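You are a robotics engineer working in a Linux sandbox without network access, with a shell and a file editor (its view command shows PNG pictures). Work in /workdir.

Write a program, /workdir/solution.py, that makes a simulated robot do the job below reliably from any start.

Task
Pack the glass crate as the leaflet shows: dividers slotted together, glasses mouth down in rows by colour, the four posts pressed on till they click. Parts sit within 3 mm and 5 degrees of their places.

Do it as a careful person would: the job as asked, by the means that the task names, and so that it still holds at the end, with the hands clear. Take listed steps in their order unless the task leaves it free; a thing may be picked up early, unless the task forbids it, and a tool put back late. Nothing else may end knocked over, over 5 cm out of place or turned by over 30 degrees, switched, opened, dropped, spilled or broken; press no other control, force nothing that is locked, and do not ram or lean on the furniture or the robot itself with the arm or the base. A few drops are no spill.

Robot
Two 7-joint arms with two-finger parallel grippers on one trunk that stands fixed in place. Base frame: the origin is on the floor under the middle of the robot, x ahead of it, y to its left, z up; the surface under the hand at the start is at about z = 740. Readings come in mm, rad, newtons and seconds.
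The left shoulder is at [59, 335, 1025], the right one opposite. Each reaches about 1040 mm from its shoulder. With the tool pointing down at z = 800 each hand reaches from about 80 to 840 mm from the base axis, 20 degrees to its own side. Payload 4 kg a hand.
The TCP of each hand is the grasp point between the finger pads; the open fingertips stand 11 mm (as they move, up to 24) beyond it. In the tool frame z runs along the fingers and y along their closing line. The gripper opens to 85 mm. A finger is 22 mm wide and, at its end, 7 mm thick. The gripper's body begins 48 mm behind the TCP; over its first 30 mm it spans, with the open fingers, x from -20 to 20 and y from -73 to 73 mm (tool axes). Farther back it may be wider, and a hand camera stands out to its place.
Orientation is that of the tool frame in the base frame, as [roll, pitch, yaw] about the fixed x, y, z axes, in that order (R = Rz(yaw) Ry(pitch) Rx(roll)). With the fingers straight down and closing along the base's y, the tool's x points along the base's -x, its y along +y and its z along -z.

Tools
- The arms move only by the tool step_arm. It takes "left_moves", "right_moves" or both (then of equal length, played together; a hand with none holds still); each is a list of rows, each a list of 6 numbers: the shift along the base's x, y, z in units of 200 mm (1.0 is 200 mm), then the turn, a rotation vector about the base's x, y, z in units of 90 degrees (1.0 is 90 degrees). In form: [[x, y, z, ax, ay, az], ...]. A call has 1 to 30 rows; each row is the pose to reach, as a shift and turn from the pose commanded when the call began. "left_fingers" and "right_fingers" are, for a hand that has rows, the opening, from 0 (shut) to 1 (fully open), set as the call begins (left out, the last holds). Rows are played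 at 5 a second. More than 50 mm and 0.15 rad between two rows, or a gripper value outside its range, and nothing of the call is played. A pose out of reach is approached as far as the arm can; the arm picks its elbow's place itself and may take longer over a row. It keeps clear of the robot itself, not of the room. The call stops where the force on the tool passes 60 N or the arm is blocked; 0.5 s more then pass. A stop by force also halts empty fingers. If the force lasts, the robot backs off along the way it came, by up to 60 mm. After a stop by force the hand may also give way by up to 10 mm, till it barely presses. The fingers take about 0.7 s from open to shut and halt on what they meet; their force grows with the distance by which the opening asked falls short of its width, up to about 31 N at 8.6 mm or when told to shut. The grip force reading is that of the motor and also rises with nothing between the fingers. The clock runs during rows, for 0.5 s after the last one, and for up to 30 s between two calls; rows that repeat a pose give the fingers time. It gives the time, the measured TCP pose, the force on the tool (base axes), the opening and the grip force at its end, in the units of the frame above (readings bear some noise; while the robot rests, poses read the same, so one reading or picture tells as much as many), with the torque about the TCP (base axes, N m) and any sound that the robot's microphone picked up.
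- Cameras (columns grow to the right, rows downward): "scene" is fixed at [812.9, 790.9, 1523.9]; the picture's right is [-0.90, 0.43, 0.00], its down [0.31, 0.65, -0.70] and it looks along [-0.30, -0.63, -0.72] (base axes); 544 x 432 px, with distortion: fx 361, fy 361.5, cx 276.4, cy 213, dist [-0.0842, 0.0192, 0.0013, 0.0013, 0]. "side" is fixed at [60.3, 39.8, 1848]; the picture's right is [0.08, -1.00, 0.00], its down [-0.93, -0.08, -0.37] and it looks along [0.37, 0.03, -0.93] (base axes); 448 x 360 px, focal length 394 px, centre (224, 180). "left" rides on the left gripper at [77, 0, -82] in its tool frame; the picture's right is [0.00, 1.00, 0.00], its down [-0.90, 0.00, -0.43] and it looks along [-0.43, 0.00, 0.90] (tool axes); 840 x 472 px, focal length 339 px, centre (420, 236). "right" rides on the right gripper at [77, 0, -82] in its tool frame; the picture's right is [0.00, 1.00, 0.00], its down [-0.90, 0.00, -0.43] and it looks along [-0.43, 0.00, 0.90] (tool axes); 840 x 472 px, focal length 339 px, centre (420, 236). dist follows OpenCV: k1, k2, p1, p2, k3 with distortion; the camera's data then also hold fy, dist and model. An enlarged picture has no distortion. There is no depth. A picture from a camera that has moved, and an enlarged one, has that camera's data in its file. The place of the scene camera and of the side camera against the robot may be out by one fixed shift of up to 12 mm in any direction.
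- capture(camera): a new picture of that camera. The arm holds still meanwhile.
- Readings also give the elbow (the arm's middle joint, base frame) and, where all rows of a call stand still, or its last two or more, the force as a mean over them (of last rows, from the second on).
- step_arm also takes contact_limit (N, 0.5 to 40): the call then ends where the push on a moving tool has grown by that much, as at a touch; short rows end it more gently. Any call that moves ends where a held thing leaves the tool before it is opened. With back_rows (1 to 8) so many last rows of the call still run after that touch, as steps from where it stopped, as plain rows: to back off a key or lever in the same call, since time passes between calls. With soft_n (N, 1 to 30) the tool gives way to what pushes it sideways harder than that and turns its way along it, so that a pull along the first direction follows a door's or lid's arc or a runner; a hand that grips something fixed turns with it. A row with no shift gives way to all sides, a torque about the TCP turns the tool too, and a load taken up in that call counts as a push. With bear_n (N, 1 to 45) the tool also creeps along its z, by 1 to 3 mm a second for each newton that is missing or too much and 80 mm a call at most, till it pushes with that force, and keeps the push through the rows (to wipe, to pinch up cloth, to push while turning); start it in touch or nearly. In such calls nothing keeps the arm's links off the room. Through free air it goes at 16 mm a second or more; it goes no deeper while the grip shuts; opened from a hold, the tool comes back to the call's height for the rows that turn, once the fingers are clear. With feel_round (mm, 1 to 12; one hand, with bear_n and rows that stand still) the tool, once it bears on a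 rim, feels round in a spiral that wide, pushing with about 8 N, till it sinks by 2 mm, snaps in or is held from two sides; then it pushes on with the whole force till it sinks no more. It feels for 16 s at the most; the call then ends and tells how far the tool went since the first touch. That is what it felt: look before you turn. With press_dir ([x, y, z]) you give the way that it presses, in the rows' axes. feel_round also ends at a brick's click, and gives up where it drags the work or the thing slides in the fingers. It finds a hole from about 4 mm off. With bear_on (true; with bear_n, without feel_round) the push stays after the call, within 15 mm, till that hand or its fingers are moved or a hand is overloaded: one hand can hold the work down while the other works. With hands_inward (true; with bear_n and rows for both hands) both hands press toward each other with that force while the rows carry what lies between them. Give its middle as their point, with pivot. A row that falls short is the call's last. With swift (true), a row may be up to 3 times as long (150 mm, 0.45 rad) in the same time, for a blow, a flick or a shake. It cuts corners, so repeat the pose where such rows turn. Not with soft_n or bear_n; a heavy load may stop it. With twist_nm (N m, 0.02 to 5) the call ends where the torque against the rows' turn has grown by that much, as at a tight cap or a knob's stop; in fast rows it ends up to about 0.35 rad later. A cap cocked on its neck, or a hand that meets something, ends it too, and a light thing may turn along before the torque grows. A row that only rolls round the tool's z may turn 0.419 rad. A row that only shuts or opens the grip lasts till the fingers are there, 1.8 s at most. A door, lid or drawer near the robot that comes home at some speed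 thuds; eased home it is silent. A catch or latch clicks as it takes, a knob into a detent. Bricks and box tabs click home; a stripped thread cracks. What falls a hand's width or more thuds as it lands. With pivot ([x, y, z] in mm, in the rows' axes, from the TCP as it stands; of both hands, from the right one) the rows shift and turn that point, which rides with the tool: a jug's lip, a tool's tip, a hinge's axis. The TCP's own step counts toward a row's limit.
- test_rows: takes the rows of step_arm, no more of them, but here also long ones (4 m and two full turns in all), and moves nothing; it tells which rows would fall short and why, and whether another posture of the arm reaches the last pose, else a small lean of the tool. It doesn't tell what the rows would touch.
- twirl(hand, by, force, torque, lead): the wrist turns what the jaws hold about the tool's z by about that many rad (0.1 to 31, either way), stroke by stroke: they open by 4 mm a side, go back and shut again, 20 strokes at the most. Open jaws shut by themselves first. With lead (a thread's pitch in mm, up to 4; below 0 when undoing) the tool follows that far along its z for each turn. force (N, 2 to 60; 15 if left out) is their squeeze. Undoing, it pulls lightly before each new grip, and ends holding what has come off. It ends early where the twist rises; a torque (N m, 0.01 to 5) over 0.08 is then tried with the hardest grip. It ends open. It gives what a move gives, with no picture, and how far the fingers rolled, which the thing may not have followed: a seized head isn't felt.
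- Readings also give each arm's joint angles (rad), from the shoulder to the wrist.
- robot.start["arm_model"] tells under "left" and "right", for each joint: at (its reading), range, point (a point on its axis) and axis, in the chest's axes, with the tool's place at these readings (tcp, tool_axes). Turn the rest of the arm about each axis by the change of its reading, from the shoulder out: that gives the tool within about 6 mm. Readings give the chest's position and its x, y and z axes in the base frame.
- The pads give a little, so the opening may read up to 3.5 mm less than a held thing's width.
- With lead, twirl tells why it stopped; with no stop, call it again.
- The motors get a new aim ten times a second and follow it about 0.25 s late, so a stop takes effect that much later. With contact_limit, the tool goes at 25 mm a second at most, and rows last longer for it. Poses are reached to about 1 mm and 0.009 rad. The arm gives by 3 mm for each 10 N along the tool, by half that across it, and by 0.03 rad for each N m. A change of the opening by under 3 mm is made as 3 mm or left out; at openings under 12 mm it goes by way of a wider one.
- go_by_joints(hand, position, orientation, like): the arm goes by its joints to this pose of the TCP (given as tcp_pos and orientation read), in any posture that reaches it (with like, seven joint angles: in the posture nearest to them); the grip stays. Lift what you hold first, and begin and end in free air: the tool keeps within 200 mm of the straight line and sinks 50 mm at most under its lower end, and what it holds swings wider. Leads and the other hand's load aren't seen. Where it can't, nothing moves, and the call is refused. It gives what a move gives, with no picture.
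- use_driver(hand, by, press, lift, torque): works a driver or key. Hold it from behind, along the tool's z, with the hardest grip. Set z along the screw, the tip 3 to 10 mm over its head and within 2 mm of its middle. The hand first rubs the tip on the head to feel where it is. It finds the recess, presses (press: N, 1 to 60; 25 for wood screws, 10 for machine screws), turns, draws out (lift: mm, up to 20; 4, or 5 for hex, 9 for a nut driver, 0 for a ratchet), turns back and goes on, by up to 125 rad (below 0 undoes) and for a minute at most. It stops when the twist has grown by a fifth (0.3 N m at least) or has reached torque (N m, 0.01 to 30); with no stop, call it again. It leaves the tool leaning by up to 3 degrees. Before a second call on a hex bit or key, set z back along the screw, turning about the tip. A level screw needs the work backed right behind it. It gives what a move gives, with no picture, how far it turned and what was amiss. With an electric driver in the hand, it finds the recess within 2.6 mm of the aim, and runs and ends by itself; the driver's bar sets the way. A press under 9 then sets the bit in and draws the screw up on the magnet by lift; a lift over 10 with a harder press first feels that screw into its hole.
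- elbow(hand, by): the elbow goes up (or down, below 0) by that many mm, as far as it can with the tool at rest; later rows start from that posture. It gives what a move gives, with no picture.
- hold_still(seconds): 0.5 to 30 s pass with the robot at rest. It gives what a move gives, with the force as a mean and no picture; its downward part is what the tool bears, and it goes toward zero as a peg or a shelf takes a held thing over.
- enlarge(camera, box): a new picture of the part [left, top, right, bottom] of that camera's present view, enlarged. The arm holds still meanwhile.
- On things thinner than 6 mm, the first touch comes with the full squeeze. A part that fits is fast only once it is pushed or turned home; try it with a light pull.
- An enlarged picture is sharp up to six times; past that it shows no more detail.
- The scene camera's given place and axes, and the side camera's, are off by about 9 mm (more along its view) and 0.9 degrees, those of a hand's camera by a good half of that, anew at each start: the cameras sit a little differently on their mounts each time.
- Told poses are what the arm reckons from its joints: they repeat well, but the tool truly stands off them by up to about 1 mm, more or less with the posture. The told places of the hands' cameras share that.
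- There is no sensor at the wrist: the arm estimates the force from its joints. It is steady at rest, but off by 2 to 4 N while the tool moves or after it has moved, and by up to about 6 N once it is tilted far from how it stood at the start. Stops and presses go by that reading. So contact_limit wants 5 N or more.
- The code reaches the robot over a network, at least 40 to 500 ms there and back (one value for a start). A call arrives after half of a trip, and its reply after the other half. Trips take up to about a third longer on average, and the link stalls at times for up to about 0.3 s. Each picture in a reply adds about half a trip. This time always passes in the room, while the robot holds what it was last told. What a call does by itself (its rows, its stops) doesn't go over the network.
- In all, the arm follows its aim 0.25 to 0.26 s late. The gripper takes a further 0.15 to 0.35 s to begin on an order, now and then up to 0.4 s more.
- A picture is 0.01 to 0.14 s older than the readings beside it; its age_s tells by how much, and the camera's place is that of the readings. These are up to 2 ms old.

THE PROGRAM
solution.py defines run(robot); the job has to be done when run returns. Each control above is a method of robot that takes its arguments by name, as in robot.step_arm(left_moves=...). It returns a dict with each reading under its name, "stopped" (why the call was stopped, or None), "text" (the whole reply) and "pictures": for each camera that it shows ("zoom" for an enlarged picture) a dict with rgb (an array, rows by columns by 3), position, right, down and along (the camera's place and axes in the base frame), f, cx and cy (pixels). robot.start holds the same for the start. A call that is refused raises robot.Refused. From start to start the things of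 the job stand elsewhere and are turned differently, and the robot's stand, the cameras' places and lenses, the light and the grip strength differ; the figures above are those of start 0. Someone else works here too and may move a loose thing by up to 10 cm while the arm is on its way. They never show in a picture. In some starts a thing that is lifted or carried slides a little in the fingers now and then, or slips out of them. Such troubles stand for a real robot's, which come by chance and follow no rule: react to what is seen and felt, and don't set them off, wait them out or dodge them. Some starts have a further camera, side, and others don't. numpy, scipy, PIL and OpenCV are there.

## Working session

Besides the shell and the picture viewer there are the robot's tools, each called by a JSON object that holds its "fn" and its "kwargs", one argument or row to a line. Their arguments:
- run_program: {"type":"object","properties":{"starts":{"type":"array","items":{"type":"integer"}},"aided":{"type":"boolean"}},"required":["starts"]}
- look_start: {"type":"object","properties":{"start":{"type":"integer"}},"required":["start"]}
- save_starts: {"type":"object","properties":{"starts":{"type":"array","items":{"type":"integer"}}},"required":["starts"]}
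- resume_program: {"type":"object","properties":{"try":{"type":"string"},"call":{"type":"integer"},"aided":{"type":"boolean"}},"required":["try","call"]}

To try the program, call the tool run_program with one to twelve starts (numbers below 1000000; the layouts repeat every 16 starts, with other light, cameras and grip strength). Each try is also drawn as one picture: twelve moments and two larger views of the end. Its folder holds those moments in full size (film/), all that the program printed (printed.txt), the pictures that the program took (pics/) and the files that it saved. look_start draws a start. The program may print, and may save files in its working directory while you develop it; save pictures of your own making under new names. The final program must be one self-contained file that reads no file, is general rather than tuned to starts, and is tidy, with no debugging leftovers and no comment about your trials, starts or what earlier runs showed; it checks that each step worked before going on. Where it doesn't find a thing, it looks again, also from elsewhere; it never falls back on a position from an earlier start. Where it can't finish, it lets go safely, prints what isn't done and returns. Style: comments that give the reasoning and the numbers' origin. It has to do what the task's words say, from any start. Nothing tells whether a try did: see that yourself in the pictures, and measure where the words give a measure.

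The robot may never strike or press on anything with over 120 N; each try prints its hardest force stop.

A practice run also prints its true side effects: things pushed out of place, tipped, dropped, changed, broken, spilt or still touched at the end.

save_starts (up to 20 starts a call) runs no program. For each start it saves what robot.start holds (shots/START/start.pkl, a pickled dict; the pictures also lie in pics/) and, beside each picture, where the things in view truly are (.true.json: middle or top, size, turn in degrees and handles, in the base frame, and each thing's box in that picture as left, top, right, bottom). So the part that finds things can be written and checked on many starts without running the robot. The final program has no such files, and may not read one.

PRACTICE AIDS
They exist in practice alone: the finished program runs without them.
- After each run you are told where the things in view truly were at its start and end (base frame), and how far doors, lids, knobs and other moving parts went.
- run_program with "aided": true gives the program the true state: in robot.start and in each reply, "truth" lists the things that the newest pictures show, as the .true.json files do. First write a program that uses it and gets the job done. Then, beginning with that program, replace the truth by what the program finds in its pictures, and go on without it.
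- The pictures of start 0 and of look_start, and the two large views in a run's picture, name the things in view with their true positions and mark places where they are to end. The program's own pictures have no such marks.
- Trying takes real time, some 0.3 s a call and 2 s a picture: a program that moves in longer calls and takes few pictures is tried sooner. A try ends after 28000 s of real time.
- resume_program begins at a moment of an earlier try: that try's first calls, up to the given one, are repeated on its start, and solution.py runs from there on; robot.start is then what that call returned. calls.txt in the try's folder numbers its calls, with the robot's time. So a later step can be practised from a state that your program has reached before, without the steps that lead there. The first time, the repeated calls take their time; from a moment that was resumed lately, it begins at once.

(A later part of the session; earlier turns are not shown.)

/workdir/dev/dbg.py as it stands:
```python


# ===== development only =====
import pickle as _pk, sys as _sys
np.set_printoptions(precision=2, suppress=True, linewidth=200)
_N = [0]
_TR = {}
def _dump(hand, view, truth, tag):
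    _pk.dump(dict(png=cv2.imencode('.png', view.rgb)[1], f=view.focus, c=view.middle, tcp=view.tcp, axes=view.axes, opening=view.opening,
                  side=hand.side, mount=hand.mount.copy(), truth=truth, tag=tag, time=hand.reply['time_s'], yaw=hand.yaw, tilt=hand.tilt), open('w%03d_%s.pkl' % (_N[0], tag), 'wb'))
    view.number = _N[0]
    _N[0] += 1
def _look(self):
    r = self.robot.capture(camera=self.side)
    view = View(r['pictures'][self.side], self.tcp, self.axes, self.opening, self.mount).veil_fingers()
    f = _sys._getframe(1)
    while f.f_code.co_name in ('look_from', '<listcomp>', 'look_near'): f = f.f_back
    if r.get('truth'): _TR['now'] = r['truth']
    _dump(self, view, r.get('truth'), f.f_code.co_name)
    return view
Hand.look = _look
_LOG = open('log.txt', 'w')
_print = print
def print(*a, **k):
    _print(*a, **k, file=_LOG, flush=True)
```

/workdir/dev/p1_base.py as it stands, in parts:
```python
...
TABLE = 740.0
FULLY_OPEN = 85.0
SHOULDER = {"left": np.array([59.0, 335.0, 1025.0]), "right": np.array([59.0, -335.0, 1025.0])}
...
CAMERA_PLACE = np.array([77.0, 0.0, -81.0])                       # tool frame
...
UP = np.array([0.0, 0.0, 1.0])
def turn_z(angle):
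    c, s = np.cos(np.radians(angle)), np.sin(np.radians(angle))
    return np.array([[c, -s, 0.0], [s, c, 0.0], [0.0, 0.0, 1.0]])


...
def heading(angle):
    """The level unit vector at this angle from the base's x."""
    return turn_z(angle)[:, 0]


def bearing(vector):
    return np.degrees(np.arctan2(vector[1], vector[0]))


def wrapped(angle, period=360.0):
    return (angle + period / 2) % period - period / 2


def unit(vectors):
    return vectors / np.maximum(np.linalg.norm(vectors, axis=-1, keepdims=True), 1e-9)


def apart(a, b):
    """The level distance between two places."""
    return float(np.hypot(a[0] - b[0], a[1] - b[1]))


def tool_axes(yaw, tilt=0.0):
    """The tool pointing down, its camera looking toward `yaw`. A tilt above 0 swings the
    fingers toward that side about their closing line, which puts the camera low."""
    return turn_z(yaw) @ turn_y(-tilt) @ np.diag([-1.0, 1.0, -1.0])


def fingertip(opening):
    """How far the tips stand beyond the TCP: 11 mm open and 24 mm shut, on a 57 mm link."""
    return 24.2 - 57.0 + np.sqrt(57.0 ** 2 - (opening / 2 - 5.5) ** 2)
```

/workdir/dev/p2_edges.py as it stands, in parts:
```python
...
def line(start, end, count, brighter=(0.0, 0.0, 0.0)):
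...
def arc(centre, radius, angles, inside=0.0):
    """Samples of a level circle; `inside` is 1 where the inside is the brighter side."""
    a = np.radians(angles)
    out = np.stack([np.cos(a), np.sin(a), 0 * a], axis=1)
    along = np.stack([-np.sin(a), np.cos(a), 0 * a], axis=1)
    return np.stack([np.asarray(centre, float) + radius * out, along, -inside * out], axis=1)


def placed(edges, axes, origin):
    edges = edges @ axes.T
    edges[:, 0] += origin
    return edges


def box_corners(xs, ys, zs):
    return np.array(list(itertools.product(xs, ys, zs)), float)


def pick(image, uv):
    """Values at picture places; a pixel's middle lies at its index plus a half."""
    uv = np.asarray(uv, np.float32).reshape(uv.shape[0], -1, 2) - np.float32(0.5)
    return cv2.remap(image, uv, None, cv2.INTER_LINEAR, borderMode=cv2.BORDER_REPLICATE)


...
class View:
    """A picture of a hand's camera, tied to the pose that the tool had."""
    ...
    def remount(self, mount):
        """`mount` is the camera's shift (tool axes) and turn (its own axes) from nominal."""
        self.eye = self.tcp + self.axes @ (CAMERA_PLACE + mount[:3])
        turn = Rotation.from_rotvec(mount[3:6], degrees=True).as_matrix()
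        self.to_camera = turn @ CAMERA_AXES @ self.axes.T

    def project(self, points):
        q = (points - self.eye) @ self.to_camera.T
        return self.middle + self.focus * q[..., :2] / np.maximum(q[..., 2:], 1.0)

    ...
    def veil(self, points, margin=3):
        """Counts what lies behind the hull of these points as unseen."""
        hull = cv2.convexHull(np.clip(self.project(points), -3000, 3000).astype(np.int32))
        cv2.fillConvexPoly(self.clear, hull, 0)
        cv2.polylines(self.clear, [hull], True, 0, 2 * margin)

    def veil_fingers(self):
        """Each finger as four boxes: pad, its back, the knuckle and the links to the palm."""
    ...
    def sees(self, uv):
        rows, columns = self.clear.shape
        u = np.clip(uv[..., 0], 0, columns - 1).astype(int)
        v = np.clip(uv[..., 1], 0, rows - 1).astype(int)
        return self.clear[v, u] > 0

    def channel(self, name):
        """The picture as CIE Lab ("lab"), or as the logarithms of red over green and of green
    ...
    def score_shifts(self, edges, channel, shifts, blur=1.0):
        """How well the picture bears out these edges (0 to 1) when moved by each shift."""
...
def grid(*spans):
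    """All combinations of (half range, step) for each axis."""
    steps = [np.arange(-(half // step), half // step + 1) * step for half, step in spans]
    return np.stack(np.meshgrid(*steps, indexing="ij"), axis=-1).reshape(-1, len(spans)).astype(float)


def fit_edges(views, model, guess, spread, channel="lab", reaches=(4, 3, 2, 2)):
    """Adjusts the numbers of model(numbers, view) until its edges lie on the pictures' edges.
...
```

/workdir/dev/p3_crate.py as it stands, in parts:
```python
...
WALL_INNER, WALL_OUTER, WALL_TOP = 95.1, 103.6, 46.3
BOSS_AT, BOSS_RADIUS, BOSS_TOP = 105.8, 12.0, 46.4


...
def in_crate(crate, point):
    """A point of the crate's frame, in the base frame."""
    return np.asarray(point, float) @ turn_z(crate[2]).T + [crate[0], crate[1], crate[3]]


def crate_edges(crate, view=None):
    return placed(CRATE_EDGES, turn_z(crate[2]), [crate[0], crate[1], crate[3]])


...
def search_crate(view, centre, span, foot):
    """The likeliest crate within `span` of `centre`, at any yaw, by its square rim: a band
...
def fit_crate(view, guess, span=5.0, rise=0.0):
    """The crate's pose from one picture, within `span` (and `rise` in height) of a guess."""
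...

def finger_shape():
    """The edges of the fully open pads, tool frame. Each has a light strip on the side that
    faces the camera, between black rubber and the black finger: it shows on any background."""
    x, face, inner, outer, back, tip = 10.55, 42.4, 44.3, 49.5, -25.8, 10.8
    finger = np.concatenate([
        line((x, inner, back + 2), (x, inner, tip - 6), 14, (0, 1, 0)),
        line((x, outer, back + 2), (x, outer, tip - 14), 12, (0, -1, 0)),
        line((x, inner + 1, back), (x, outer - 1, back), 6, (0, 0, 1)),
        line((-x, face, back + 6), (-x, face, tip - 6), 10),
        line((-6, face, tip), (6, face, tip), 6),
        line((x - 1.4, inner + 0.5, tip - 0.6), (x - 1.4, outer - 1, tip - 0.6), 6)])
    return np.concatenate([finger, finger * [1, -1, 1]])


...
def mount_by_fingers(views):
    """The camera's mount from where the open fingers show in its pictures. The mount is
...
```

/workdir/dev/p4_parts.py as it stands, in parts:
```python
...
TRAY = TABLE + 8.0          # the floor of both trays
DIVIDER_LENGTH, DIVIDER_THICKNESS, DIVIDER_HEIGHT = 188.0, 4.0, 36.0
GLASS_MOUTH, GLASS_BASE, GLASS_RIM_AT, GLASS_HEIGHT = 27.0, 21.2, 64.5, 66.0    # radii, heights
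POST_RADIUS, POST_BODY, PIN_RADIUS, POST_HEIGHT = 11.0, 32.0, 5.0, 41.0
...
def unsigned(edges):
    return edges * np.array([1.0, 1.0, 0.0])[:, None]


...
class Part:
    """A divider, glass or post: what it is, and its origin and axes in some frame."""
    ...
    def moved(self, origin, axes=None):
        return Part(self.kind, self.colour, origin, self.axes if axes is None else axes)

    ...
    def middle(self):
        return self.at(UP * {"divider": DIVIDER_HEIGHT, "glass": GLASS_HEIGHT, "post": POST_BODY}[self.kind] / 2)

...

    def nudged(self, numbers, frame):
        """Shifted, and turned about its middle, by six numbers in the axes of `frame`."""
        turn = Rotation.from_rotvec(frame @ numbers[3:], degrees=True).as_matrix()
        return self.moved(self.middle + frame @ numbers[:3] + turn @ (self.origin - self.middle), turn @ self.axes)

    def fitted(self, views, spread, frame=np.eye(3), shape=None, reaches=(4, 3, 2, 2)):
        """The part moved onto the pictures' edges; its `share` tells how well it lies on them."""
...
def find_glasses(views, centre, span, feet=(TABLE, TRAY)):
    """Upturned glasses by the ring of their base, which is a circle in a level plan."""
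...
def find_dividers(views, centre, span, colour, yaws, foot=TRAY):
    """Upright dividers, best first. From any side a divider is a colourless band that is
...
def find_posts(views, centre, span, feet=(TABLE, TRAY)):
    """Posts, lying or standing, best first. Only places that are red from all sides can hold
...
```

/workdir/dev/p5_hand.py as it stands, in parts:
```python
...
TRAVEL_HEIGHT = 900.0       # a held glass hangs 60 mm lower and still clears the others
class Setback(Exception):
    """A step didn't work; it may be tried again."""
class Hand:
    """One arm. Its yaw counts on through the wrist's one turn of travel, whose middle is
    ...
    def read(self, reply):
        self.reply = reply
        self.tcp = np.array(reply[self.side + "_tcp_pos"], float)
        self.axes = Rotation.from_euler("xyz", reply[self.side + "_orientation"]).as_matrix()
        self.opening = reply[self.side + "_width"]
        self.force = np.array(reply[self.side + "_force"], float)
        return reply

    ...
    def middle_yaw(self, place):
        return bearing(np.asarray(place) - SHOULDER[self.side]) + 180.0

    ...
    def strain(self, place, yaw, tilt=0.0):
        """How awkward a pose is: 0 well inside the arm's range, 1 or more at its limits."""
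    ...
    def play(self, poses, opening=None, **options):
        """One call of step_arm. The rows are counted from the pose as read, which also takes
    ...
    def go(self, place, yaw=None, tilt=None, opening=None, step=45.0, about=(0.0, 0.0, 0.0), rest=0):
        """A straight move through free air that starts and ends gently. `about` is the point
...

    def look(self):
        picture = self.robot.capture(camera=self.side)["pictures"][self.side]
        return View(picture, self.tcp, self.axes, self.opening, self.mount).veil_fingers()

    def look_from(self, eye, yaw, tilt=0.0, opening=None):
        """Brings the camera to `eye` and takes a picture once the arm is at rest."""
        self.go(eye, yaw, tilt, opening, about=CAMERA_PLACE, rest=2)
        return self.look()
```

View /workdir/tmp/o.png

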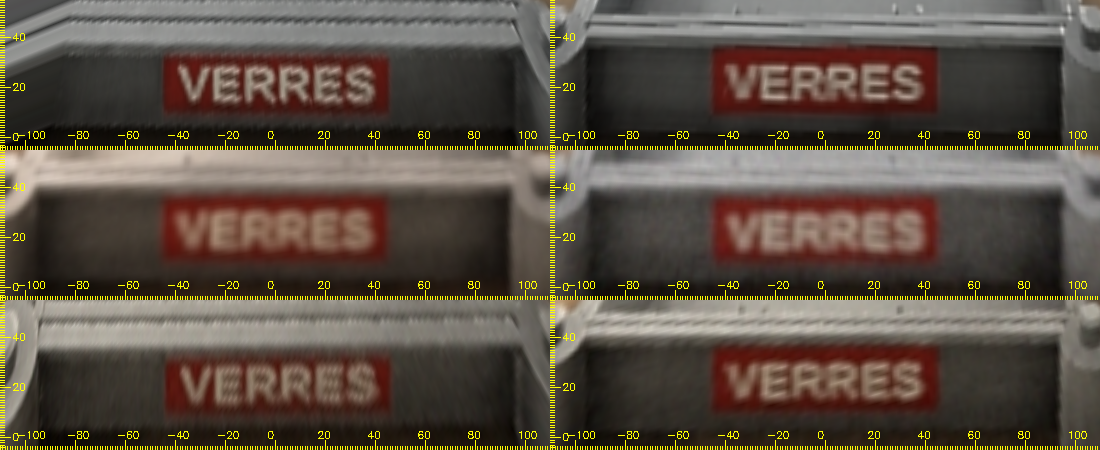

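```bash
cd /workdir && python3 - <<'EOF'
s=open('dev/p3_crate.py').read()
s=s.replace('''BOSS_AT, BOSS_RADIUS, BOSS_TOP = 105.8, 12.0, 46.4
''','''BOSS_AT, BOSS_RADIUS, BOSS_TOP, PEG_TOP = 105.8, 12.0, 46.4, 57.0
FLOOR, GUIDE_AT, CELL_PITCH = 6.0, 32.0, 64.0
''')
s=s.replace('''def finger_shape():''','''def label_redness(view, crate):
    """How much redder the middle of the wall at -y is than its sides, or None if that wall
    isn't in view. The label is 90 by 24 mm, and half of it is white letters."""
    if unit(view.eye - in_crate(crate, (0, -100, 22))) @ heading(crate[2] - 90) < np.sin(np.radians(20)):
        return None
    redness = []
    for xs in (np.arange(-43, 44, 2), np.r_[-80:-54:2, 56:81:2]):
        uv = view.project(in_crate(crate, box_corners(xs, [-99.5], np.arange(12, 31, 2))))
        if view.sees(uv).mean() < 0.6:
            return None
        redness.append(pick(view.channel("hue"), uv)[view.sees(uv), 0, 0])
    return np.percentile(redness[0], 75) - np.median(redness[1])


def finger_shape():''')
s+='''def mount_by_crate(views, mount, crate):
    """The mount and the crate together. Pictures from different sides part the camera's errors
    from the crate's place, and the fingers give the camera's height."""
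    def model(numbers, view):
        view.remount(numbers[:6])
        return crate_edges(numbers[6:])

    numbers, share = fit_edges(views, model, np.r_[mount, crate], (0.7, 0.7, 0.4, 0.3, 0.3, 0.3, 5, 5, 2, 0.7),
                               reaches=(6, 4, 3, 2, 2))
    return numbers[:6], numbers[6:], share


'''
open('dev/p3_crate.py','w').write(s)

s=open('dev/p5_hand.py').read()
s=s.replace('''    def look(self):''','''    def pose_at(self, place, yaw, tilt=None):
        """Like `go`, and then takes out what is left: moves end up to 1 mm and 0.5 degrees off."""
        self.go(place, yaw, tilt, rest=2)
        if np.linalg.norm(self.tcp - place) > 0.5:
            self.go(place, rest=1)

    def feel(self, way, limit=8.0, step=2.5):
        """Goes by `way` till it touches; returns why it stopped, if it did. The arm follows
        0.25 s late and gives 0.3 mm a newton, so each mm of `step` adds up to 4 N to a touch."""
        goal, axes = self.tcp + way, tool_axes(self.yaw, self.tilt)
        places = np.linspace(self.tcp, goal, int(np.ceil(np.linalg.norm(way) / step)) + 1)[1:]
        for part in np.array_split(places, (len(places) + 29) // 30):
            if self.play([(place, axes) for place in part], contact_limit=limit)["stopped"]:
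                break
        return self.reply["stopped"]

    def grip(self, opening):
        self.play([(self.tcp, self.axes)] * 2, opening)
        return self.opening

    def rise(self, height=TRAVEL_HEIGHT, step=45.0):
        if self.tcp[2] < height - 1:
            self.go([self.tcp[0], self.tcp[1], height], step=step)

    def travel(self, place, yaw, tilt=0.0, opening=None):
        """Up, across and down to `place`."""
        self.rise()
        self.go([place[0], place[1], max(place[2], TRAVEL_HEIGHT)], yaw, tilt, opening)
        self.pose_at(place, yaw)

    def look(self):''')
s=s.replace('''        self.go(eye, yaw, tilt, opening, about=CAMERA_PLACE, rest=2)''','''        self.rise()
        self.go(eye, yaw, tilt, opening, about=CAMERA_PLACE, rest=2)''')
s=s.rstrip()+'''

    def look_toward(self, eye, yaw, leeway=0.0):
        """Like `look_from`, with the yaw and tilt near these that suit the arm best."""
        def cost(angles):
            place = eye - tool_axes(*angles) @ CAMERA_PLACE
            return 3 * self.strain(place, *angles) + abs(angles[0] - yaw) / 60 + abs(angles[1]) / 30

        options = [(yaw + turn, tilt) for turn in np.linspace(-leeway, leeway, 7) for tilt in (0, -10, 10, -20, 20)]
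        return self.look_from(eye, *min(options, key=cost), FULLY_OPEN)


def hand_clearance(tcp, axes, opening, points):
    """The distance from the hand, taken as boxes, to the nearest of these points."""
    half, tip = opening / 2, fingertip(opening)
    boxes = np.array([((-11, half, tip - 38), (11, half + 7, tip)),               # pad
                      ((-9, half + 7, tip - 45), (9, half + 14, tip - 10)),       # its back
                      ((-16, half, tip - 60), (16, half + 24, tip - 34)),         # knuckle
                      ((-20, 0, -78), (20, half + 36, tip - 48)),                 # links
                      ((-40, 0, -150), (40, 45, -78)),                            # body
                      ((-57, 0, -125), (-30, 25, -85)),                           # cable box
                      ((55, 0, -170), (103, 48, -82)),                            # camera
                      ((-48, 0, -330), (60, 48, -150))])                          # wrist
    local = (points - tcp) @ axes
    local[:, 1] = np.abs(local[:, 1])
    outside = np.maximum(boxes[:, None, 0] - local, local - boxes[:, None, 1])
    return (np.linalg.norm(np.maximum(outside, 0), axis=-1) + np.minimum(outside.max(axis=-1), 0)).min(initial=99.0)


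'''
open('dev/p5_hand.py','w').write(s)

s=open('dev/p4_parts.py').read()
s=s.replace('''    def nudged(self''','''    def skin(self):
        """Points of its surface, some 6 mm apart, to keep a hand clear of."""
        if self.kind == "divider":
            return self.at(box_corners(np.linspace(-94, 94, 32), (-2, 2), np.linspace(0, DIVIDER_HEIGHT, 5)))
        if self.kind == "glass":
            rings = [(h, np.interp(h, (0, GLASS_RIM_AT), (GLASS_MOUTH, GLASS_BASE))) for h in (0, 22, 44, 55, 66)] + [(66, 11)]
        else:
            rings = [(h, POST_RADIUS) for h in (0, 8, 16, 24, 32)] + [(0, 5), (41, PIN_RADIUS)]
        return self.at(np.concatenate([arc(h * UP, r, np.arange(0, 360, 20))[:, 0] for h, r in rings]))

    def within(self, origin, axes):
        """The same part, told in the frame that has this origin and these axes."""
        return self.moved((self.origin - origin) @ axes, axes.T @ self.axes)

    def out_of(self, origin, axes):
        return self.moved(origin + axes @ self.origin, axes @ self.axes)

    def sought(self, view, shifts, turns, frame=np.eye(3), shape=None, channel="lab"):
        """The best of these shifts and turns, for a start too far off for `fitted`."""
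        best = (-1.0, self)
        for turn in turns:
            turned = self.nudged(np.r_[0, 0, 0, turn], frame)
            edges = turned.edges(view, shape)
            scores = view.score_shifts(unsigned(edges) if channel == "lab" else edges, channel, shifts @ frame.T)
            if scores.max() > best[0]:
                best = (scores.max(), turned.moved(turned.origin + frame @ shifts[scores.argmax()]))
        return best[1]

    def nudged(self''')
open('dev/p4_parts.py','w').write(s)
EOF
cat > dev/p6_job.py <<'EOF'
# ---------------------------------------------------------------------------
# The job
# ---------------------------------------------------------------------------
ROWS = (("green", CELL_PITCH), ("orange", 0.0), ("blue", -CELL_PITCH))
PARKED = {"left": (380.0, 400.0, 1000.0), "right": (380.0, -340.0, 1000.0)}
SURVEYS = {
    "left": [((430, 120, 1120), 90, -5), ((300, 330, 1120), 30, -10), ((430, 540, 1120), 270, -5)],
    "right": [((470, -20, 1120), 270, -5), ((680, -250, 1120), 180, -20), ((420, -400, 1120), 90, -5), ((500, -280, 1120), 180, 0)]}
AREA = {"left": ((450.0, 350.0), 330.0), "right": ((570.0, -230.0), 380.0)}
WIDTH = {"divider": DIVIDER_THICKNESS, "glass": 46.5, "post": 2 * POST_RADIUS}
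OPEN_TO_TAKE = {"divider": 24.0, "glass": 64.0, "post": 32.0}
OPEN_TO_LEAVE = {"divider": 16.0, "glass": 53.0, "post": 30.0}


class Grasp:
    """Where on a part the middle of the fingertips goes, and how the tool stands."""

    def __init__(self, point, yaw, tilt, width):
        self.point, self.yaw, self.tilt, self.width = np.array(point, float), yaw, tilt, width

    @property
    def axes(self):
        return tool_axes(self.yaw, self.tilt)

    def tcp(self, part):
        return part.at(self.point) - fingertip(self.width) * self.axes[:, 2]

    def held(self, part):
        return part.within(self.tcp(part), self.axes)


def upright_tilt(held):
    """The tool's tilt at which a held part's z points up."""
    z = held.axes[:, 2]
    return float(np.degrees(np.arctan2(z[0], -z[2])))


class Job:
    def __init__(self, robot):
        self.robot = robot
        self.left, self.right = Hand(robot, "left"), Hand(robot, "right")
        self.crate = None
        self.loose = []         # parts still to pack, as last seen
        self.packed = []        # in the crate's frame

    # ----- the crate -----
    def crate_frame(self):
        return in_crate(self.crate, (0, 0, 0)), turn_z(self.crate[2])

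    def in_place(self, part):
        return part.out_of(*self.crate_frame())

    def obstacles(self, but=None):
        rim = np.concatenate([placed(line((-106, y, z), (106, y, z), 36), turn_z(a), 0.0)[:, 0]
                              for a in (0, 90, 180, 270) for y, z in ((WALL_INNER, WALL_TOP), (WALL_OUTER, WALL_TOP), (WALL_OUTER, 20))])
        pegs = box_corners((-BOSS_AT, BOSS_AT), (-BOSS_AT, BOSS_AT), [PEG_TOP])
        parts = [self.in_place(p) for p in self.packed] + [p for p in self.loose if p is not but]
        return np.concatenate([in_crate(self.crate, rim), in_crate(self.crate, pegs)] + [p.skin() for p in parts])

    def prepare(self):
        """Finds the crate and its label, and sets both hand cameras right."""
        first = {}
        for hand in (self.left, self.right):
            view = View(self.robot.start["pictures"][hand.side], hand.tcp, hand.axes, hand.opening, hand.mount)
            hand.mount, share = mount_by_fingers([view])
            view.remount(hand.mount)
            first[hand.side] = fit_crate(view.veil_fingers(), search_crate(view, (500, 20), 260, TABLE))
            print(hand.side, 'mount', hand.mount, share, first[hand.side])
        self.crate = max(first.values(), key=lambda fit: fit[1])[0]
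        labels = {}
        for hand, sides in ((self.right, (90, 180, 225)), (self.left, (270, 0, 135))):
            self.park(self.left if hand is self.right else self.right)
            views = []
            for side in sides:
                yaw = self.crate[2] + side
                back = 200 if side % 180 == 90 or side == 0 else 70
                views.append(hand.look_toward(in_crate(self.crate, (0, 0, 230)) - back * heading(yaw), yaw, 30))
            hand.mount, self.crate, share = mount_by_crate(views, hand.mount, self.crate)
            print(hand.side, 'mount', hand.mount, self.crate, share)
            for view in views:
                view.remount(hand.mount)
                for turn in (0, 90, 180, 270):
                    redness = label_redness(view, self.crate + [0, 0, turn, 0])
                    if redness is not None:
                        labels[turn] = max(redness, labels.get(turn, 0))
        print('labels', labels)
        turn = max(labels, key=labels.get)
        if labels[turn] < 12:
            turn = 180
        self.crate[2] += turn

    def refit_crate(self, view):
        crate, share = fit_crate(view, self.crate)
        print('   crate', crate - self.crate, round(share, 2))
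        if share < 0.5:
            raise Setback("the crate isn't where it was")
        self.crate = np.r_[crate[:3], self.crate[3]]
        return crate

    def park(self, hand):
        hand.rise()
        if apart(hand.tcp, PARKED[hand.side]) > 5:
            hand.go(PARKED[hand.side], 180, 0)

    # ----- finding -----
    def survey(self, hand, kinds):
        views = [hand.look_from(eye, yaw, tilt, FULLY_OPEN) for eye, yaw, tilt in SURVEYS[hand.side]]
        self.loose = [p for p in self.loose if p.kind not in kinds]
        found = []
        if "glass" in kinds:
            found += find_glasses(views, *AREA[hand.side])
        if "divider" in kinds:
            for colour in ("white", "black"):
                found += find_dividers(views, (530, 350), 220, colour, np.arange(60, 120, 2.0))[:2]
        if "post" in kinds:
            found += find_posts(views, *AREA[hand.side])
        for part in found:
            if np.abs(part.within(*self.crate_frame()).middle[:2]).max() > 118:
                print('found', part.kind, part.colour, part.middle, round(part.score, 2), 'lean %.0f' % part.lean)
                self.loose.append(part)

    def refind(self, view, part):
        """The part as this close picture shows it."""
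        if part.kind == "divider":
            part = part.sought(view, grid((10, 1.0), (6, 0.6), (0, 1)), [(0, 0, a) for a in np.arange(-4, 4.1, 0.5)], part.axes)
            part = part.fitted([view], (2, 1, 0.5, 0.01, 0.01, 1), part.axes, reaches=(3, 2, 2))
        elif part.kind == "glass":
            part = min((part.moved(np.r_[part.origin[:2], foot]).sought(view, grid((9, 1.0), (9, 1.0), (0, 1)), [(0, 0, 0)], shape=glass_base_shape)
                        .fitted([view], (2, 2, 0.1, 0.01, 0.01, 0.01), shape=glass_base_shape, reaches=(3, 2, 2)) for foot in (TABLE, TRAY)),
                       key=lambda p: -p.share)
        else:
            turns = [(0, 0, a) for a in (np.arange(-16, 17, 4) if part.lean > 45 else [0])]
            part = part.sought(view, grid((6, 1.0), (6, 1.0), (0, 1)), turns, channel="hue")
            part = part.fitted([view], (2, 2, 0.5, 0.01, 0.01, 4 if part.lean > 45 else 0.01))
        return part

    # ----- taking and carrying -----
    def take(self, hand, part, grasp):
        """Looks from just above, takes the part and lifts it. Returns it in the tool's frame."""
        above = {"divider": 45.0, "glass": 45.0, "post": 40.0}[part.kind]
        hand.travel(grasp.tcp(part) + above * UP, grasp.yaw, grasp.tilt, OPEN_TO_TAKE[part.kind])
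        seen = self.refind(hand.look(), part)
        print('   refind', seen.origin - part.origin, round(seen.share, 2), seen.origin)
        self.loose.remove(part)
        if seen.share < 0.55:
            raise Setback(f"the {part.colour} {part.kind} isn't where it was")
        grasp.yaw += np.degrees(Rotation.from_matrix(seen.axes @ part.axes.T).as_rotvec()[2])
        tcp = grasp.tcp(seen)
        hand.pose_at(tcp + above * UP, grasp.yaw)
        stop = hand.feel(tcp - hand.tcp, step=5.0)
        if stop:
            raise Setback(f"the fingers met something: {stop}")
        width = hand.grip(0)
        print('   gripped', width, hand.reply[hand.side + '_grip_force'], hand.tcp - tcp, hand.force)
        held = seen.within(hand.tcp, hand.axes)
        held.origin[1] -= held.middle[1]
        if not grasp.width - 5 < width < grasp.width + 4:
            raise Setback("the fingers closed on nothing")
        hand.rise(hand.tcp[2] + 20, step=10)
        hand.rise()
        return held

    def see_held(self, hand, held, view):
        """The held part as the picture shows it. The pads fix its y, and its turn about x and z."""
        part = held.out_of(hand.tcp, hand.axes)
        part = part.fitted([view], (2, 0.5, 2, 0.3, 2, 0.3), hand.axes, reaches=(6, 4, 3, 2))
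        seen = part.within(hand.tcp, hand.axes)
        print('   held', seen.middle - held.middle, 'tilt %.1f' % (upright_tilt(seen) - upright_tilt(held)), round(part.share, 2), 'w', hand.opening)
        return seen

    def pose_for(self, held, target, yaw):
        tilt = upright_tilt(held)
        return target.origin - tool_axes(yaw, tilt) @ held.origin, yaw, tilt

    def place_cost(self, hand, held, target, yaw, obstacles):
        tcp, yaw, tilt = self.pose_for(held, target, yaw)
        room = hand_clearance(tcp, tool_axes(yaw, tilt), OPEN_TO_LEAVE[held.kind], obstacles)
        return (4 * hand.strain(tcp, yaw, tilt) ** 2 + 4 * hand.strain(np.r_[tcp[:2], TRAVEL_HEIGHT], yaw, tilt) ** 2
                + max(0.0, 8 - room) ** 2 / 12 + abs(wrapped(yaw - hand.middle_yaw(tcp))) / 300)

    def place_yaws(self, held, target):
        if held.kind == "divider":
            return bearing(target.axes[:, 0]) + np.array([0.0, 180.0])
        return self.crate[2] + np.arange(0.0, 360.0, 15.0)

    def set_down(self, hand, held, place):
        """Carries the held part over its place, aims by a picture of both, and lowers it."""
        target, obstacles = self.in_place(place), self.obstacles()
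        yaw = min(self.place_yaws(held, target), key=lambda y: self.place_cost(hand, held, target, y, obstacles))
        print('   place yaw %.0f cost %.2f' % (yaw, self.place_cost(hand, held, target, yaw, obstacles)))
        above = {"divider": 50.0, "glass": 46.0, "post": 20.0}[held.kind]
        tcp, yaw, tilt = self.pose_for(held, target, yaw)
        hand.travel(tcp + above * UP, yaw, tilt)
        view = hand.look()
        held = self.see_held(hand, held, view)
        view.veil(held.out_of(hand.tcp, hand.axes).skin())
        before = self.crate[2]
        crate = self.refit_crate(view)
        target = place.out_of(in_crate(crate, (0, 0, 0)), turn_z(crate[2]))
        if held.kind == "divider":
            yaw += wrapped(bearing(target.axes[:, 0]) - bearing(tool_axes(yaw, tilt) @ held.axes[:, 0]), 180)
        tcp, yaw, tilt = self.pose_for(held, target, yaw)
        hand.pose_at(tcp + (above - 4) * UP, yaw, tilt)
        print('   aimed', hand.tcp - tcp)
        limit = 30.0 if held.kind == "post" else 8.0
        stop = hand.feel((tcp[2] - hand.tcp[2] - (12.0 if held.kind == "post" else 3.0)) * UP, limit, 1.0 if held.kind == "post" else 2.5)
        print('   lowered', hand.tcp - tcp, hand.force, stop, '|', hand.reply['text'][:300] if held.kind == 'post' else '')
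        hand.grip(OPEN_TO_LEAVE[held.kind])
        hand.rise(hand.tcp[2] + 45, step=15)
        self.packed.append(place)
        hand.look()

    # ----- the steps of the leaflet -----
    def choose(self, hand, options, target):
        """The (part, grasp) that is easiest both to take and to set down."""
        def cost(option):
            part, grasp = option
            tcp, held = grasp.tcp(part), grasp.held(part)
            near = self.obstacles(but=part)
            room = hand_clearance(tcp, grasp.axes, OPEN_TO_TAKE[part.kind], near[np.linalg.norm(near - tcp, axis=1) < 200])
            return (4 * hand.strain(tcp, grasp.yaw, grasp.tilt) ** 2 + 4 * hand.strain(np.r_[tcp[:2], TRAVEL_HEIGHT], grasp.yaw, grasp.tilt) ** 2
                    + max(0.0, 10 - room) ** 2 / 20 + abs(grasp.tilt) / 40 * (part.lean < 45)
                    + abs(wrapped(grasp.yaw - hand.middle_yaw(tcp))) / 300 + placing(held))

        known, around = {}, self.obstacles()
        around = around[np.linalg.norm(around - target.origin, axis=1) < 180]

        def placing(held):
            key = round(upright_tilt(held))
            if key not in known:
                known[key] = min(self.place_cost(hand, held, target, y, around) for y in self.place_yaws(held, target))
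            return known[key]

        best = min(options, key=cost)
        print('chose', best[0].kind, best[0].colour, best[0].middle, 'yaw %.0f tilt %.0f cost %.2f' % (best[1].yaw, best[1].tilt, cost(best)), 't', hand.reply['time_s'])
        return best, cost(best)

    def candidates(self, hand, place):
        for again in (False, True):
            parts = [p for p in self.loose if (p.kind, p.colour) == (place.kind, place.colour)]
            if parts:
                return parts
            if not again:
                self.survey(hand, [place.kind])
        raise Setback(f"no {place.colour} {place.kind} was found")

    def pack_divider(self, place):
        hand = self.left
        options = [(part, Grasp((-14 * way, 0, DIVIDER_HEIGHT - 15), bearing(way * part.axes[:, 0]), 0.0, DIVIDER_THICKNESS))
                   for part in self.candidates(hand, place) for way in (1, -1)]
        (part, grasp), _ = self.choose(hand, options, self.in_place(place))
        self.set_down(hand, self.take(hand, part, grasp), place)

    def pack_glass(self, place):
        hand = self.right
        options = [(part, Grasp(42 * UP, yaw, tilt, WIDTH["glass"]))
                   for part in self.candidates(hand, place) for yaw in range(90, 271, 15) for tilt in (0, -10, -20, -30)]
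        (part, grasp), _ = self.choose(hand, options, self.in_place(place))
        self.set_down(hand, self.take(hand, part, grasp), place)

    def pack_post(self, place):
        hand = self.left
        options = []
        for part in self.candidates(hand, place):
            if part.lean < 45:
                options += [(part, Grasp(14 * UP, yaw, tilt, WIDTH["post"])) for yaw in range(0, 360, 20) for tilt in (0, -15, -30)]
            else:
                options += [(part, Grasp((1.0, 0, along), bearing(-part.axes[:, 2]), tilt, WIDTH["post"])) for along in (13, 17) for tilt in (40, 35)]
        (part, grasp), cost = self.choose(hand, options, self.in_place(place))
        if cost > 4:
            self.turn_post(part)
            return self.pack_post(place)
        self.set_down(hand, self.take(hand, part, grasp), place)

    def turn_post(self, part):
        hand = self.left
        options = [Grasp((4.0, 0, along), bearing(way * part.axes[:, 2]), 0.0, WIDTH["post"]) for way in (1, -1) for along in (8, 16, 24)]
        obstacles = self.obstacles(but=part)
        grasp = min(options, key=lambda g: 4 * hand.strain(g.tcp(part), g.yaw) ** 2 + abs(g.point[2] - 16) / 30
                    + max(0.0, 6 - hand_clearance(g.tcp(part), g.axes, OPEN_TO_TAKE["post"], obstacles)) ** 2 / 10)
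        print('turning', part.middle, grasp.yaw, grasp.point)
        held = self.take(hand, part, grasp)
        pin = bearing(self.spare - SHOULDER["left"]) + 60
        yaw = pin if held.axes[0, 2] < 0 else pin + 180
        axes = tool_axes(yaw)
        tcp = self.spare + POST_RADIUS * UP - axes @ held.middle
        hand.travel(tcp + 15 * UP, yaw, 0)
        stop = hand.feel(-17 * UP, 6, 1.5)
        print('   laid', hand.tcp - tcp, stop, hand.force)
        self.loose.append(held.out_of(hand.tcp, hand.axes))
        hand.grip(OPEN_TO_LEAVE["post"])
        hand.rise(hand.tcp[2] + 30, step=15)

    def attempt(self, step, place, hand):
        for _ in range(3):
            try:
                return step(place)
            except Setback as setback:
                print("setback:", setback, hand.reply['text'][:400])
                hand.look()
                hand.grip(max(hand.opening + 8, 20))
                hand.rise()
        raise Setback("gave up")

    def do(self):
        self.prepare()
        self.survey(self.left, ["divider", "post"])
        self.spare = np.mean([p.origin for p in self.loose if p.kind == "divider"], axis=0)
        for at in (-GUIDE_AT, GUIDE_AT):
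            self.attempt(self.pack_divider, Part("divider", "white", (at, 0, FLOOR), turn_z(90)), self.left)
        for at in (-GUIDE_AT, GUIDE_AT):
            self.attempt(self.pack_divider, Part("divider", "black", (0, at, FLOOR), turn_z(0)), self.left)
        self.park(self.left)
        for colour, y in ROWS:
            for x in (-CELL_PITCH, 0.0, CELL_PITCH):
                self.attempt(self.pack_glass, Part("glass", colour, (x, y, FLOOR), np.eye(3)), self.right)
        self.park(self.right)
        self.survey(self.left, ["post"])
        for x, y in itertools.product((-BOSS_AT, BOSS_AT), repeat=2):
            self.attempt(self.pack_post, Part("post", "red", (x, y, BOSS_TOP), np.eye(3)), self.left)
        self.left.look_toward(in_crate(self.crate, (0, 0, 260)) - 70 * heading(135), 135)
        self.park(self.left)


def run(robot):
    try:
        Job(robot).do()
    except Setback as setback:
        print("Not finished:", setback)
EOF
cat > dev/build.sh <<'EOF'
#!/bin/sh
cd /workdir
cat dev/p1_base.py dev/p2_edges.py dev/p3_crate.py dev/p4_parts.py dev/p5_hand.py dev/p6_job.py "$@" > solution.py
python3 -m py_compile solution.py
EOF
chmod +x dev/build.sh
cat >> dev/dbg.py <<'EOF'
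_read = Hand.read
def _read2(self, reply):
    t = reply.get('text', '')
    if reply.get('stopped') or 'sound' in t.lower() or 'hear' in t.lower():
        print('      [%s] %s' % (self.side, ' / '.join(l for l in t.splitlines() if not l.startswith(('left_', 'right_', 'chest')))[:400]))
    return _read(self, reply)
Hand.read = _read2
EOF
sed -i "s/('look_from', '<listcomp>', 'look_near')/('look_from', '<listcomp>', 'look_toward')/" dev/dbg.py
dev/build.sh dev/dbg.py
```

```text
(no output)
```

{"fn": "run_program", "kwargs": {
  "starts": [0],
  "aided": true
}}

```text
start 0: the program ran to its end; ended at 711 s after 363 calls; force stops 0; side effects: none; picture: runs/008_start0/film.png
truly, at the start (base frame, mm): glass crate middle [470.0, 57.0, 768.0], turned 2.0 degrees; white divider middle [473.0, 340.0, 766.0], turned -94.0 degrees; black divider middle [583.0, 332.0, 766.0], turned -94.0 degrees; white divider middle [418.0, 344.0, 766.0], turned -94.0 degrees; black divider middle [528.0, 336.0, 766.0], turned -94.0 degrees; green glass middle [337.0, -124.0, 781.0], turned -113.0 degrees; green glass middle [440.0, -313.0, 781.0], turned -90.0 degrees; green glass middle [690.0, -284.0, 773.0], turned -149.0 degrees; orange glass middle [340.0, -313.0, 781.0], turned -90.0 degrees; orange glass middle [440.0, -137.0, 781.0], turned -90.0 degrees; orange glass middle [540.0, -137.0, 781.0], turned -90.0 degrees; blue glass middle [340.0, -225.0, 781.0], turned -90.0 degrees; blue glass middle [440.0, -225.0, 781.0], turned -90.0 degrees; blue glass middle [509.0, -321.0, 781.0], turned -94.0 degrees; stacking post middle [392.0, 432.0, 759.0], turned 108.0 degrees; stacking post middle [374.0, 356.0, 759.0], turned -83.0 degrees
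truly, at the end (base frame, mm): glass crate middle [470.0, 56.0, 768.0], turned 2.0 degrees; white divider middle [502.0, 58.0, 765.0], turned 92.0 degrees; black divider middle [471.0, 25.0, 787.0], turned -179.0 degrees; white divider middle [435.0, 61.0, 785.0], turned 93.0 degrees; black divider middle [465.0, 90.0, 790.0], turned 178.0 degrees; green glass middle [467.0, 122.0, 780.0], turned -18.0 degrees; green glass middle [533.0, 124.0, 780.0], turned -74.0 degrees; green glass middle [402.0, 122.0, 780.0], turned -104.0 degrees; orange glass middle [534.0, 58.0, 780.0], turned -58.0 degrees; orange glass middle [402.0, 56.0, 780.0], turned -83.0 degrees; orange glass middle [471.0, 56.0, 780.0], turned -58.0 degrees; blue glass middle [537.0, -4.0, 780.0], turned -58.0 degrees; blue glass middle [403.0, -17.0, 795.0], turned -72.0 degrees; blue glass middle [473.0, -8.0, 780.0], turned -32.0 degrees; stacking post middle [394.0, 432.0, 759.0], turned 20.0 degrees; stacking post middle [376.0, 356.0, 759.0], turned -8.0 degrees
```

```bash
cd /workdir && cut -c1-260 runs/008_start0/log.txt | head -150
```

```text
left mount [-10.14   0.35   9.27   0.32   0.43  -0.07] 0.9907407407407407 (array([471.4 ,  58.01,   1.65, 740.36]), np.float64(0.9675090252707581))
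right mount [-3.42 -1.54 15.57 -0.17 -0.22  0.05] 0.9807692307692307 (array([472.11,  56.62,   1.75, 740.93]), np.float64(0.9885057471264368))
right mount [-3.58 -1.25 15.32 -0.5  -0.14  0.06] [469.99  57.04   1.66 740.16] 0.9792332268370607
left mount [-10.24   0.13   9.15   0.01   0.39  -0.02] [469.85  57.33   1.77 739.77] 0.9577080491132333
labels {0: np.float32(40.30381), 180: np.float32(0.27391827), 270: np.float32(0.18093419)}
found divider white [472.2  340.51 766.  ] 0.37 lean 0
found divider white [418.33 344.28 766.  ] 0.34 lean 0
found divider black [581.27 335.56 766.  ] 0.34 lean 0
found divider black [526.07 336.74 766.  ] 0.26 lean 0
found post red [277.35 245.74 750.96] 0.81 lean 90
found post red [319.85 342.62 759.17] 0.73 lean 90
found post red [374.19 359.98 758.9 ] 0.72 lean 90
found post red [393.24 428.82 756.58] 0.61 lean 90
chose divider white [418.33 344.28 766.  ] yaw -94 tilt 0 cost 0.44 t 77.7
   refind [-0.48  0.11 -0.49] 1.0 [417.85 344.38 747.51]
   gripped 4.0 26.7 [-0.5  -0.05  0.1 ] [ 0.7  1.2 -0.7]
   place yaw 92 cost 0.17
   held [-0.02 -0.1  -0.79] tilt -0.8 0.87 w 4.0
   crate [-0.21  4.18  0.05 -0.32] 0.76
   aimed [ 0.42  0.17 46.05]
      [left] time_s: 114.6 / left joints allow a turn about the tool's z of: [3.142, -4.887] / stopped in row 14 (left hand): the force on the tool changed by as much as was asked; the commanded pose now lies on the row's line, as far along as the tool got
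   lowered [ 0.42 -0.23 17.05] [-0.4  0.7  1.5] stopped in row 14 (left hand): the force on the tool changed by as much as was asked; the commanded pose now lies on the row's line, as far along as the tool got | 
chose divider white [472.2  340.51 766.  ] yaw -94 tilt 0 cost 0.46 t 118.1
   refind [ 0.27 -0.53 -0.46] 1.0 [472.47 339.98 747.54]
   gripped 4.0 26.7 [-0.41 -0.04  0.37] [ 0.4 -0.2 -0.1]
   place yaw 92 cost 0.18
   held [-0.01 -0.19 -0.6 ] tilt -0.7 0.94 w 4.0
   crate [ 0.47 -4.51 -0.11 -0.32] 0.94
   aimed [-0.23  0.41 46.03]
      [left] time_s: 158.2 / left joints allow a turn about the tool's z of: [2.967, -4.887] / stopped in row 20 (left hand): the force on the tool changed by as much as was asked; the commanded pose now lies on the row's line, as far along as the tool got
   lowered [-0.13 -0.19  1.43] [1.9 0.5 0.5] stopped in row 20 (left hand): the force on the tool changed by as much as was asked; the commanded pose now lies on the row's line, as far along as the tool got | 
chose divider black [581.27 335.56 766.  ] yaw -96 tilt 0 cost 1.15 t 161.6
   refind [ 1.07 -4.11  0.28] 1.0 [582.34 331.45 748.28]
   gripped 4.0 27.3 [ 0.42  0.49 -0.07] [ 0.9  1.2 -0.1]
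   place yaw 182 cost 1.25
   held [ 0.21 -0.02  0.74] tilt 0.8 1.0 w 4.0
   crate [-4.38  0.11  0.02 -0.03] 0.71
   aimed [ 0.63  0.34 45.97]
      [left] time_s: 199.3 / left joints allow a turn about the tool's z of: [4.538, -3.142] / stopped in row 12 (left hand): the force on the tool changed by as much as was asked; the commanded pose now lies on the row's line, as far along as the tool got
   lowered [ 1.43  0.04 22.17] [-0.2  1.5  0.1] stopped in row 12 (left hand): the force on the tool changed by as much as was asked; the commanded pose now lies on the row's line, as far along as the tool got | 
chose divider black [526.07 336.74 766.  ] yaw -94 tilt 0 cost 1.14 t 202.7
   refind [ 1.28 -0.98 -0.72] 1.0 [527.35 335.77 747.28]
   gripped 4.0 27.0 [-0.31  0.17 -0.18] [ 1.5 -0.4  0.3]
   place yaw 182 cost 1.07
   held [-0.   -0.14  0.78] tilt 0.6 0.9 w 4.0
   crate [ 3.95  0.47  0.1  -0.24] 0.95
   aimed [-0.46 -0.62 45.51]
      [left] time_s: 235.4 / left joints allow a turn about the tool's z of: [4.538, -3.316] / stopped in row 9 (left hand): the force on the tool changed by as much as was asked; the commanded pose now lies on the row's line, as far along as the tool got
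   lowered [-0.26  0.48 31.31] [-0.2  1.4  2.6] stopped in row 9 (left hand): the force on the tool changed by as much as was asked; the commanded pose now lies on the row's line, as far along as the tool got | 
found glass blue [ 509.04 -320.62  780.35] 0.77 lean 0
found glass blue [ 439.97 -224.71  780.26] 0.75 lean 0
found glass green [ 689.81 -283.46  772.73] 0.75 lean 0
found glass green [ 440.04 -312.74  780.37] 0.74 lean 0
found glass blue [ 340.14 -224.8   780.36] 0.72 lean 0
found glass orange [ 340.25 -312.77  780.61] 0.71 lean 0
found glass green [ 337.23 -123.82  780.64] 0.68 lean 0
found glass orange [ 539.88 -136.85  780.39] 0.67 lean 0
found glass orange [ 439.96 -137.02  780.07] 0.65 lean 0
found glass orange [810.46  75.78 772.91] 0.37 lean 0
found glass orange [841.76  17.54 773.13] 0.32 lean 0
found glass orange [868.74 -19.8  781.31] 0.28 lean 0
chose glass green [ 440.04 -312.74  780.37] yaw 180 tilt 0 cost 2.06 t 261.8
   refind [-0.9  -8.93  0.62] 0.23 [ 439.14 -321.66  748.  ]
setback: the green glass isn't where it was time_s: 268.6
left_tcp_pos: [380.3, 400.1, 999.6]
left_orientation: [-3.14, 0.0, 0.0]
left_force: [0.8, -0.3, -0.4]
left_mean force: [0.82, -0.3, -0.37]
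left_wrist_torque: [0.12, 0.28, 0.08]
left_width: 16.0
left_grip_force: 0.1
left_joint angles: [-1.028, 0.199, -0.946, 1.885, 0.18, 1.147, 0.016]
left_elbow: [93.8, 401.0, 1438.1]
right_tcp_pos: [439.6, -312.5, 855.7]
right_orientation: [3.14, -0.
chose glass green [ 689.81 -283.46  772.73] yaw 180 tilt 0 cost 2.07 t 272.8
   refind [ 0.63 -0.35  0.28] 0.96 [ 690.44 -283.8   740.01]
   gripped 47.2 31.1 [ 0.96 -0.2   0.73] [ 1.   1.2 -0.1]
   place yaw 227 cost 1.55
   held [ 0.04 -0.02 -0.5 ] tilt 0.7 0.77 w 47.2
   crate [ 0.06 -0.31 -0.12  0.15] 0.71
   aimed [ 0.37  0.29 41.8 ]
   lowered [-0.33  1.39  1.5 ] [-0.9  2.6  7.1] None | 
chose glass green [ 337.23 -123.82  780.64] yaw 210 tilt 0 cost 0.38 t 308.4
   refind [0.32 0.19 0.38] 1.0 [ 337.56 -123.63  748.02]
   gripped 46.8 30.2 [-0.06 -0.67  0.01] [0.8 1.9 0.2]
   place yaw 302 cost 0.38
   held [-0.06  0.25 -0.48] tilt 0.9 0.76 w 46.8
   crate [ 0.33 -0.74  0.17  0.15] 0.78
   aimed [-0.42 -0.3  41.79]
      [right] time_s: 341.8 / right joints allow a turn about the tool's z of: [4.712, -2.269] / stopped in row 9 (right hand): the force on the tool changed by as much as was asked; the commanded pose now lies on the row's line, as far along as the tool got
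   lowered [ 0.68  0.5  29.19] [ 0.8  1.1 -0.1] stopped in row 9 (right hand): the force on the tool changed by as much as was asked; the commanded pose now lies on the row's line, as far along as the tool got | 
found glass blue [ 508.95 -320.6   780.26] 0.77 lean 0
found glass green [ 426.68 -286.62  780.45] 0.76 lean 0
found glass blue [ 439.81 -224.72  780.51] 0.75 lean 0
found glass blue [ 339.89 -224.71  780.33] 0.72 lean 0
found glass orange [ 340.14 -312.92  780.7 ] 0.7 lean 0
found glass orange [ 539.7  -136.93  780.72] 0.66 lean 0
found glass orange [ 439.78 -137.12  780.37] 0.65 lean 0
found glass orange [837.98  11.39 781.1 ] 0.27 lean 0
chose glass green [ 426.68 -286.62  780.45] yaw 210 tilt 0 cost 2.69 t 364.6
   refind [0.86 0.15 0.56] 0.98 [ 427.54 -286.48  748.01]
   gripped 47.2 30.8 [ 0.06 -0.42  0.32] [-0.2  1.9 -0.2]
   place yaw 227 cost 2.39
   held [-0.1   0.11 -0.53] tilt 0.7 0.8 w 47.2
   crate [ 0.43  0.1  -0.    0.81] 0.69
   aimed [-0.28 -0.06 42.17]
   lowered [0.32 0.74 1.07] [-1.7  0.6  4.3] None | 
chose glass orange [ 439.78 -137.12  780.37] yaw 210 tilt 0 cost 0.58 t 400.1
   refind [0.73 0.31 0.64] 1.0 [ 440.51 -136.82  748.01]
   gripped 47.2 30.9 [-0.31 -0.78 -0.37] [-0.7  2.1 -0.1]
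   place yaw 212 cost 0.65
   held [0.07 0.12 0.25] tilt 0.6 0.84 w 47.2
   crate [-0.76 -0.53  0.01  0.36] 0.91
   aimed [ 0.02  0.1  42.42]
      [right] time_s: 430.9 / right joints allow a turn about the tool's z of: [3.491, -4.189] / stopped in row 9 (right hand): the force on the tool changed by as much as was asked; the commanded pose now lies on the row's line, as far along as the tool got
   lowered [ 0.02  0.3  27.42] [ 0.1 -0.2  0.5] stopped in row 9 (right hand): the force on the tool changed by as much as was asked; the commanded pose now lies on the row's line, as far along as the tool got | 
chose glass orange [ 539.7  -136.93  780.72] yaw 195 tilt 0 cost 0.09 t 434.4
   refind [1.05 0.26 0.28] 0.96 [ 540.76 -136.67  748.01]
   gripped 45.6 30.8 [ 0.64 -0.13  0.23] [ 0.2  0.9 -0.4]
   place yaw 227 cost 0.04
   held [-0.22  0.17 -0.53] tilt 0.8 0.8 w 45.6
   crate [0.27 0.36 0.07 0.28] 0.85
   aimed [ 0.22 -0.06 41.8 ]
      [right] time_s: 464.9 / right joints allow a turn about the tool's z of: [3.84, -3.665] / stopped in row 18 (right hand): the force on the tool changed by as much as was asked; the commanded pose now lies on the row's line, as far along as the tool got
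   lowered [ 0.82 -0.56  1.7 ] [-0.3 -0.5 -0.6] stopped in row 18 (right hand): the force on the tool changed by as much as was asked; the commanded pose now lies on the row's line, as far along as the tool got | 
chose glass orange [ 340.14 -312.92  780.7 ] yaw 180 tilt 0 cost 2.24 t 468.3
   refind [ 0.73 -0.14  0.31] 0.96 [ 340.87 -313.06  748.01]
   gripped 47.2 30.7 [-0.77 -0.04  0.43] [ 0.2  2.5 -0.8]
   place yaw 212 cost 0.32
   held [-0.42  0.09 -0.41] tilt 0.8 0.79 w 47.2
   crate [-0.14 -0.32 -0.1   0.02] 0.82
   aimed [ 0.2  -0.18 42.04]
      [right] time_s: 501.4 / right joints allow a turn about the tool's z of: [3.491, -3.665] / stopped in row 17 (right hand): the force on the tool changed by as much as was asked; the commanded pose now lies on the row's line, as far along as the tool got
   lowered [0.2  0.12 9.54] [-0.8  1.5  0.5] stopped in row 17 (right hand): the force on the tool changed by as much as was asked; the commanded pose now lies on the row's line, as far along as the tool got | 
chose glass blue [ 439.81 -224.72  780.51] yaw 195 tilt 0 cost 1.86 t 504.8
   refind [1.07 0.04 0.49] 1.0 [ 440.88 -224.68  748.  ]
   gripped 45.6 30.4 [ 0.12 -0.12  0.33] [ 0.8  2.  -1. ]
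   place yaw 227 cost 1.66
   held [-0.16  0.19 -0.23] tilt 0.7 0.69 w 45.6
   crate [ 0.06 -0.21  0.09  0.08] 0.86
   aimed [ 1.16 -0.13 44.29]
      [right] time_s: 534.7 / right joints allow a turn about the tool's z of: [4.014, -3.84] / stopped in row 4 (right hand): the force on the tool changed by as much as was asked; the commanded pose now lies on the row's line, as far along as the tool got
   lowered [-0.44 -1.13 40.49] [-0.2  1.  -2.3] stopped in row 4 (right hand): the force on the tool changed by as much as was asked; the commanded pose now lies on the row's line, as far along as the tool got | 
chose glass blue [ 508.95 -320.6   780.26] yaw 180 tilt 0 cost 0.39 t 538.2
   refind [ 0.73 -0.4   0.75] 0.98 [ 509.67 -321.    748.01]
   gripped 47.2 30.8 [ 0.33  0.   -0.77] [ 0.3  2.  -1.4]
   place yaw 242 cost 0.40
   held [ 0.33  0.18 -0.29] tilt 0.7 0.79 w 47.2
   crate [ 0.36  0.11 -0.03  0.09] 0.82
```

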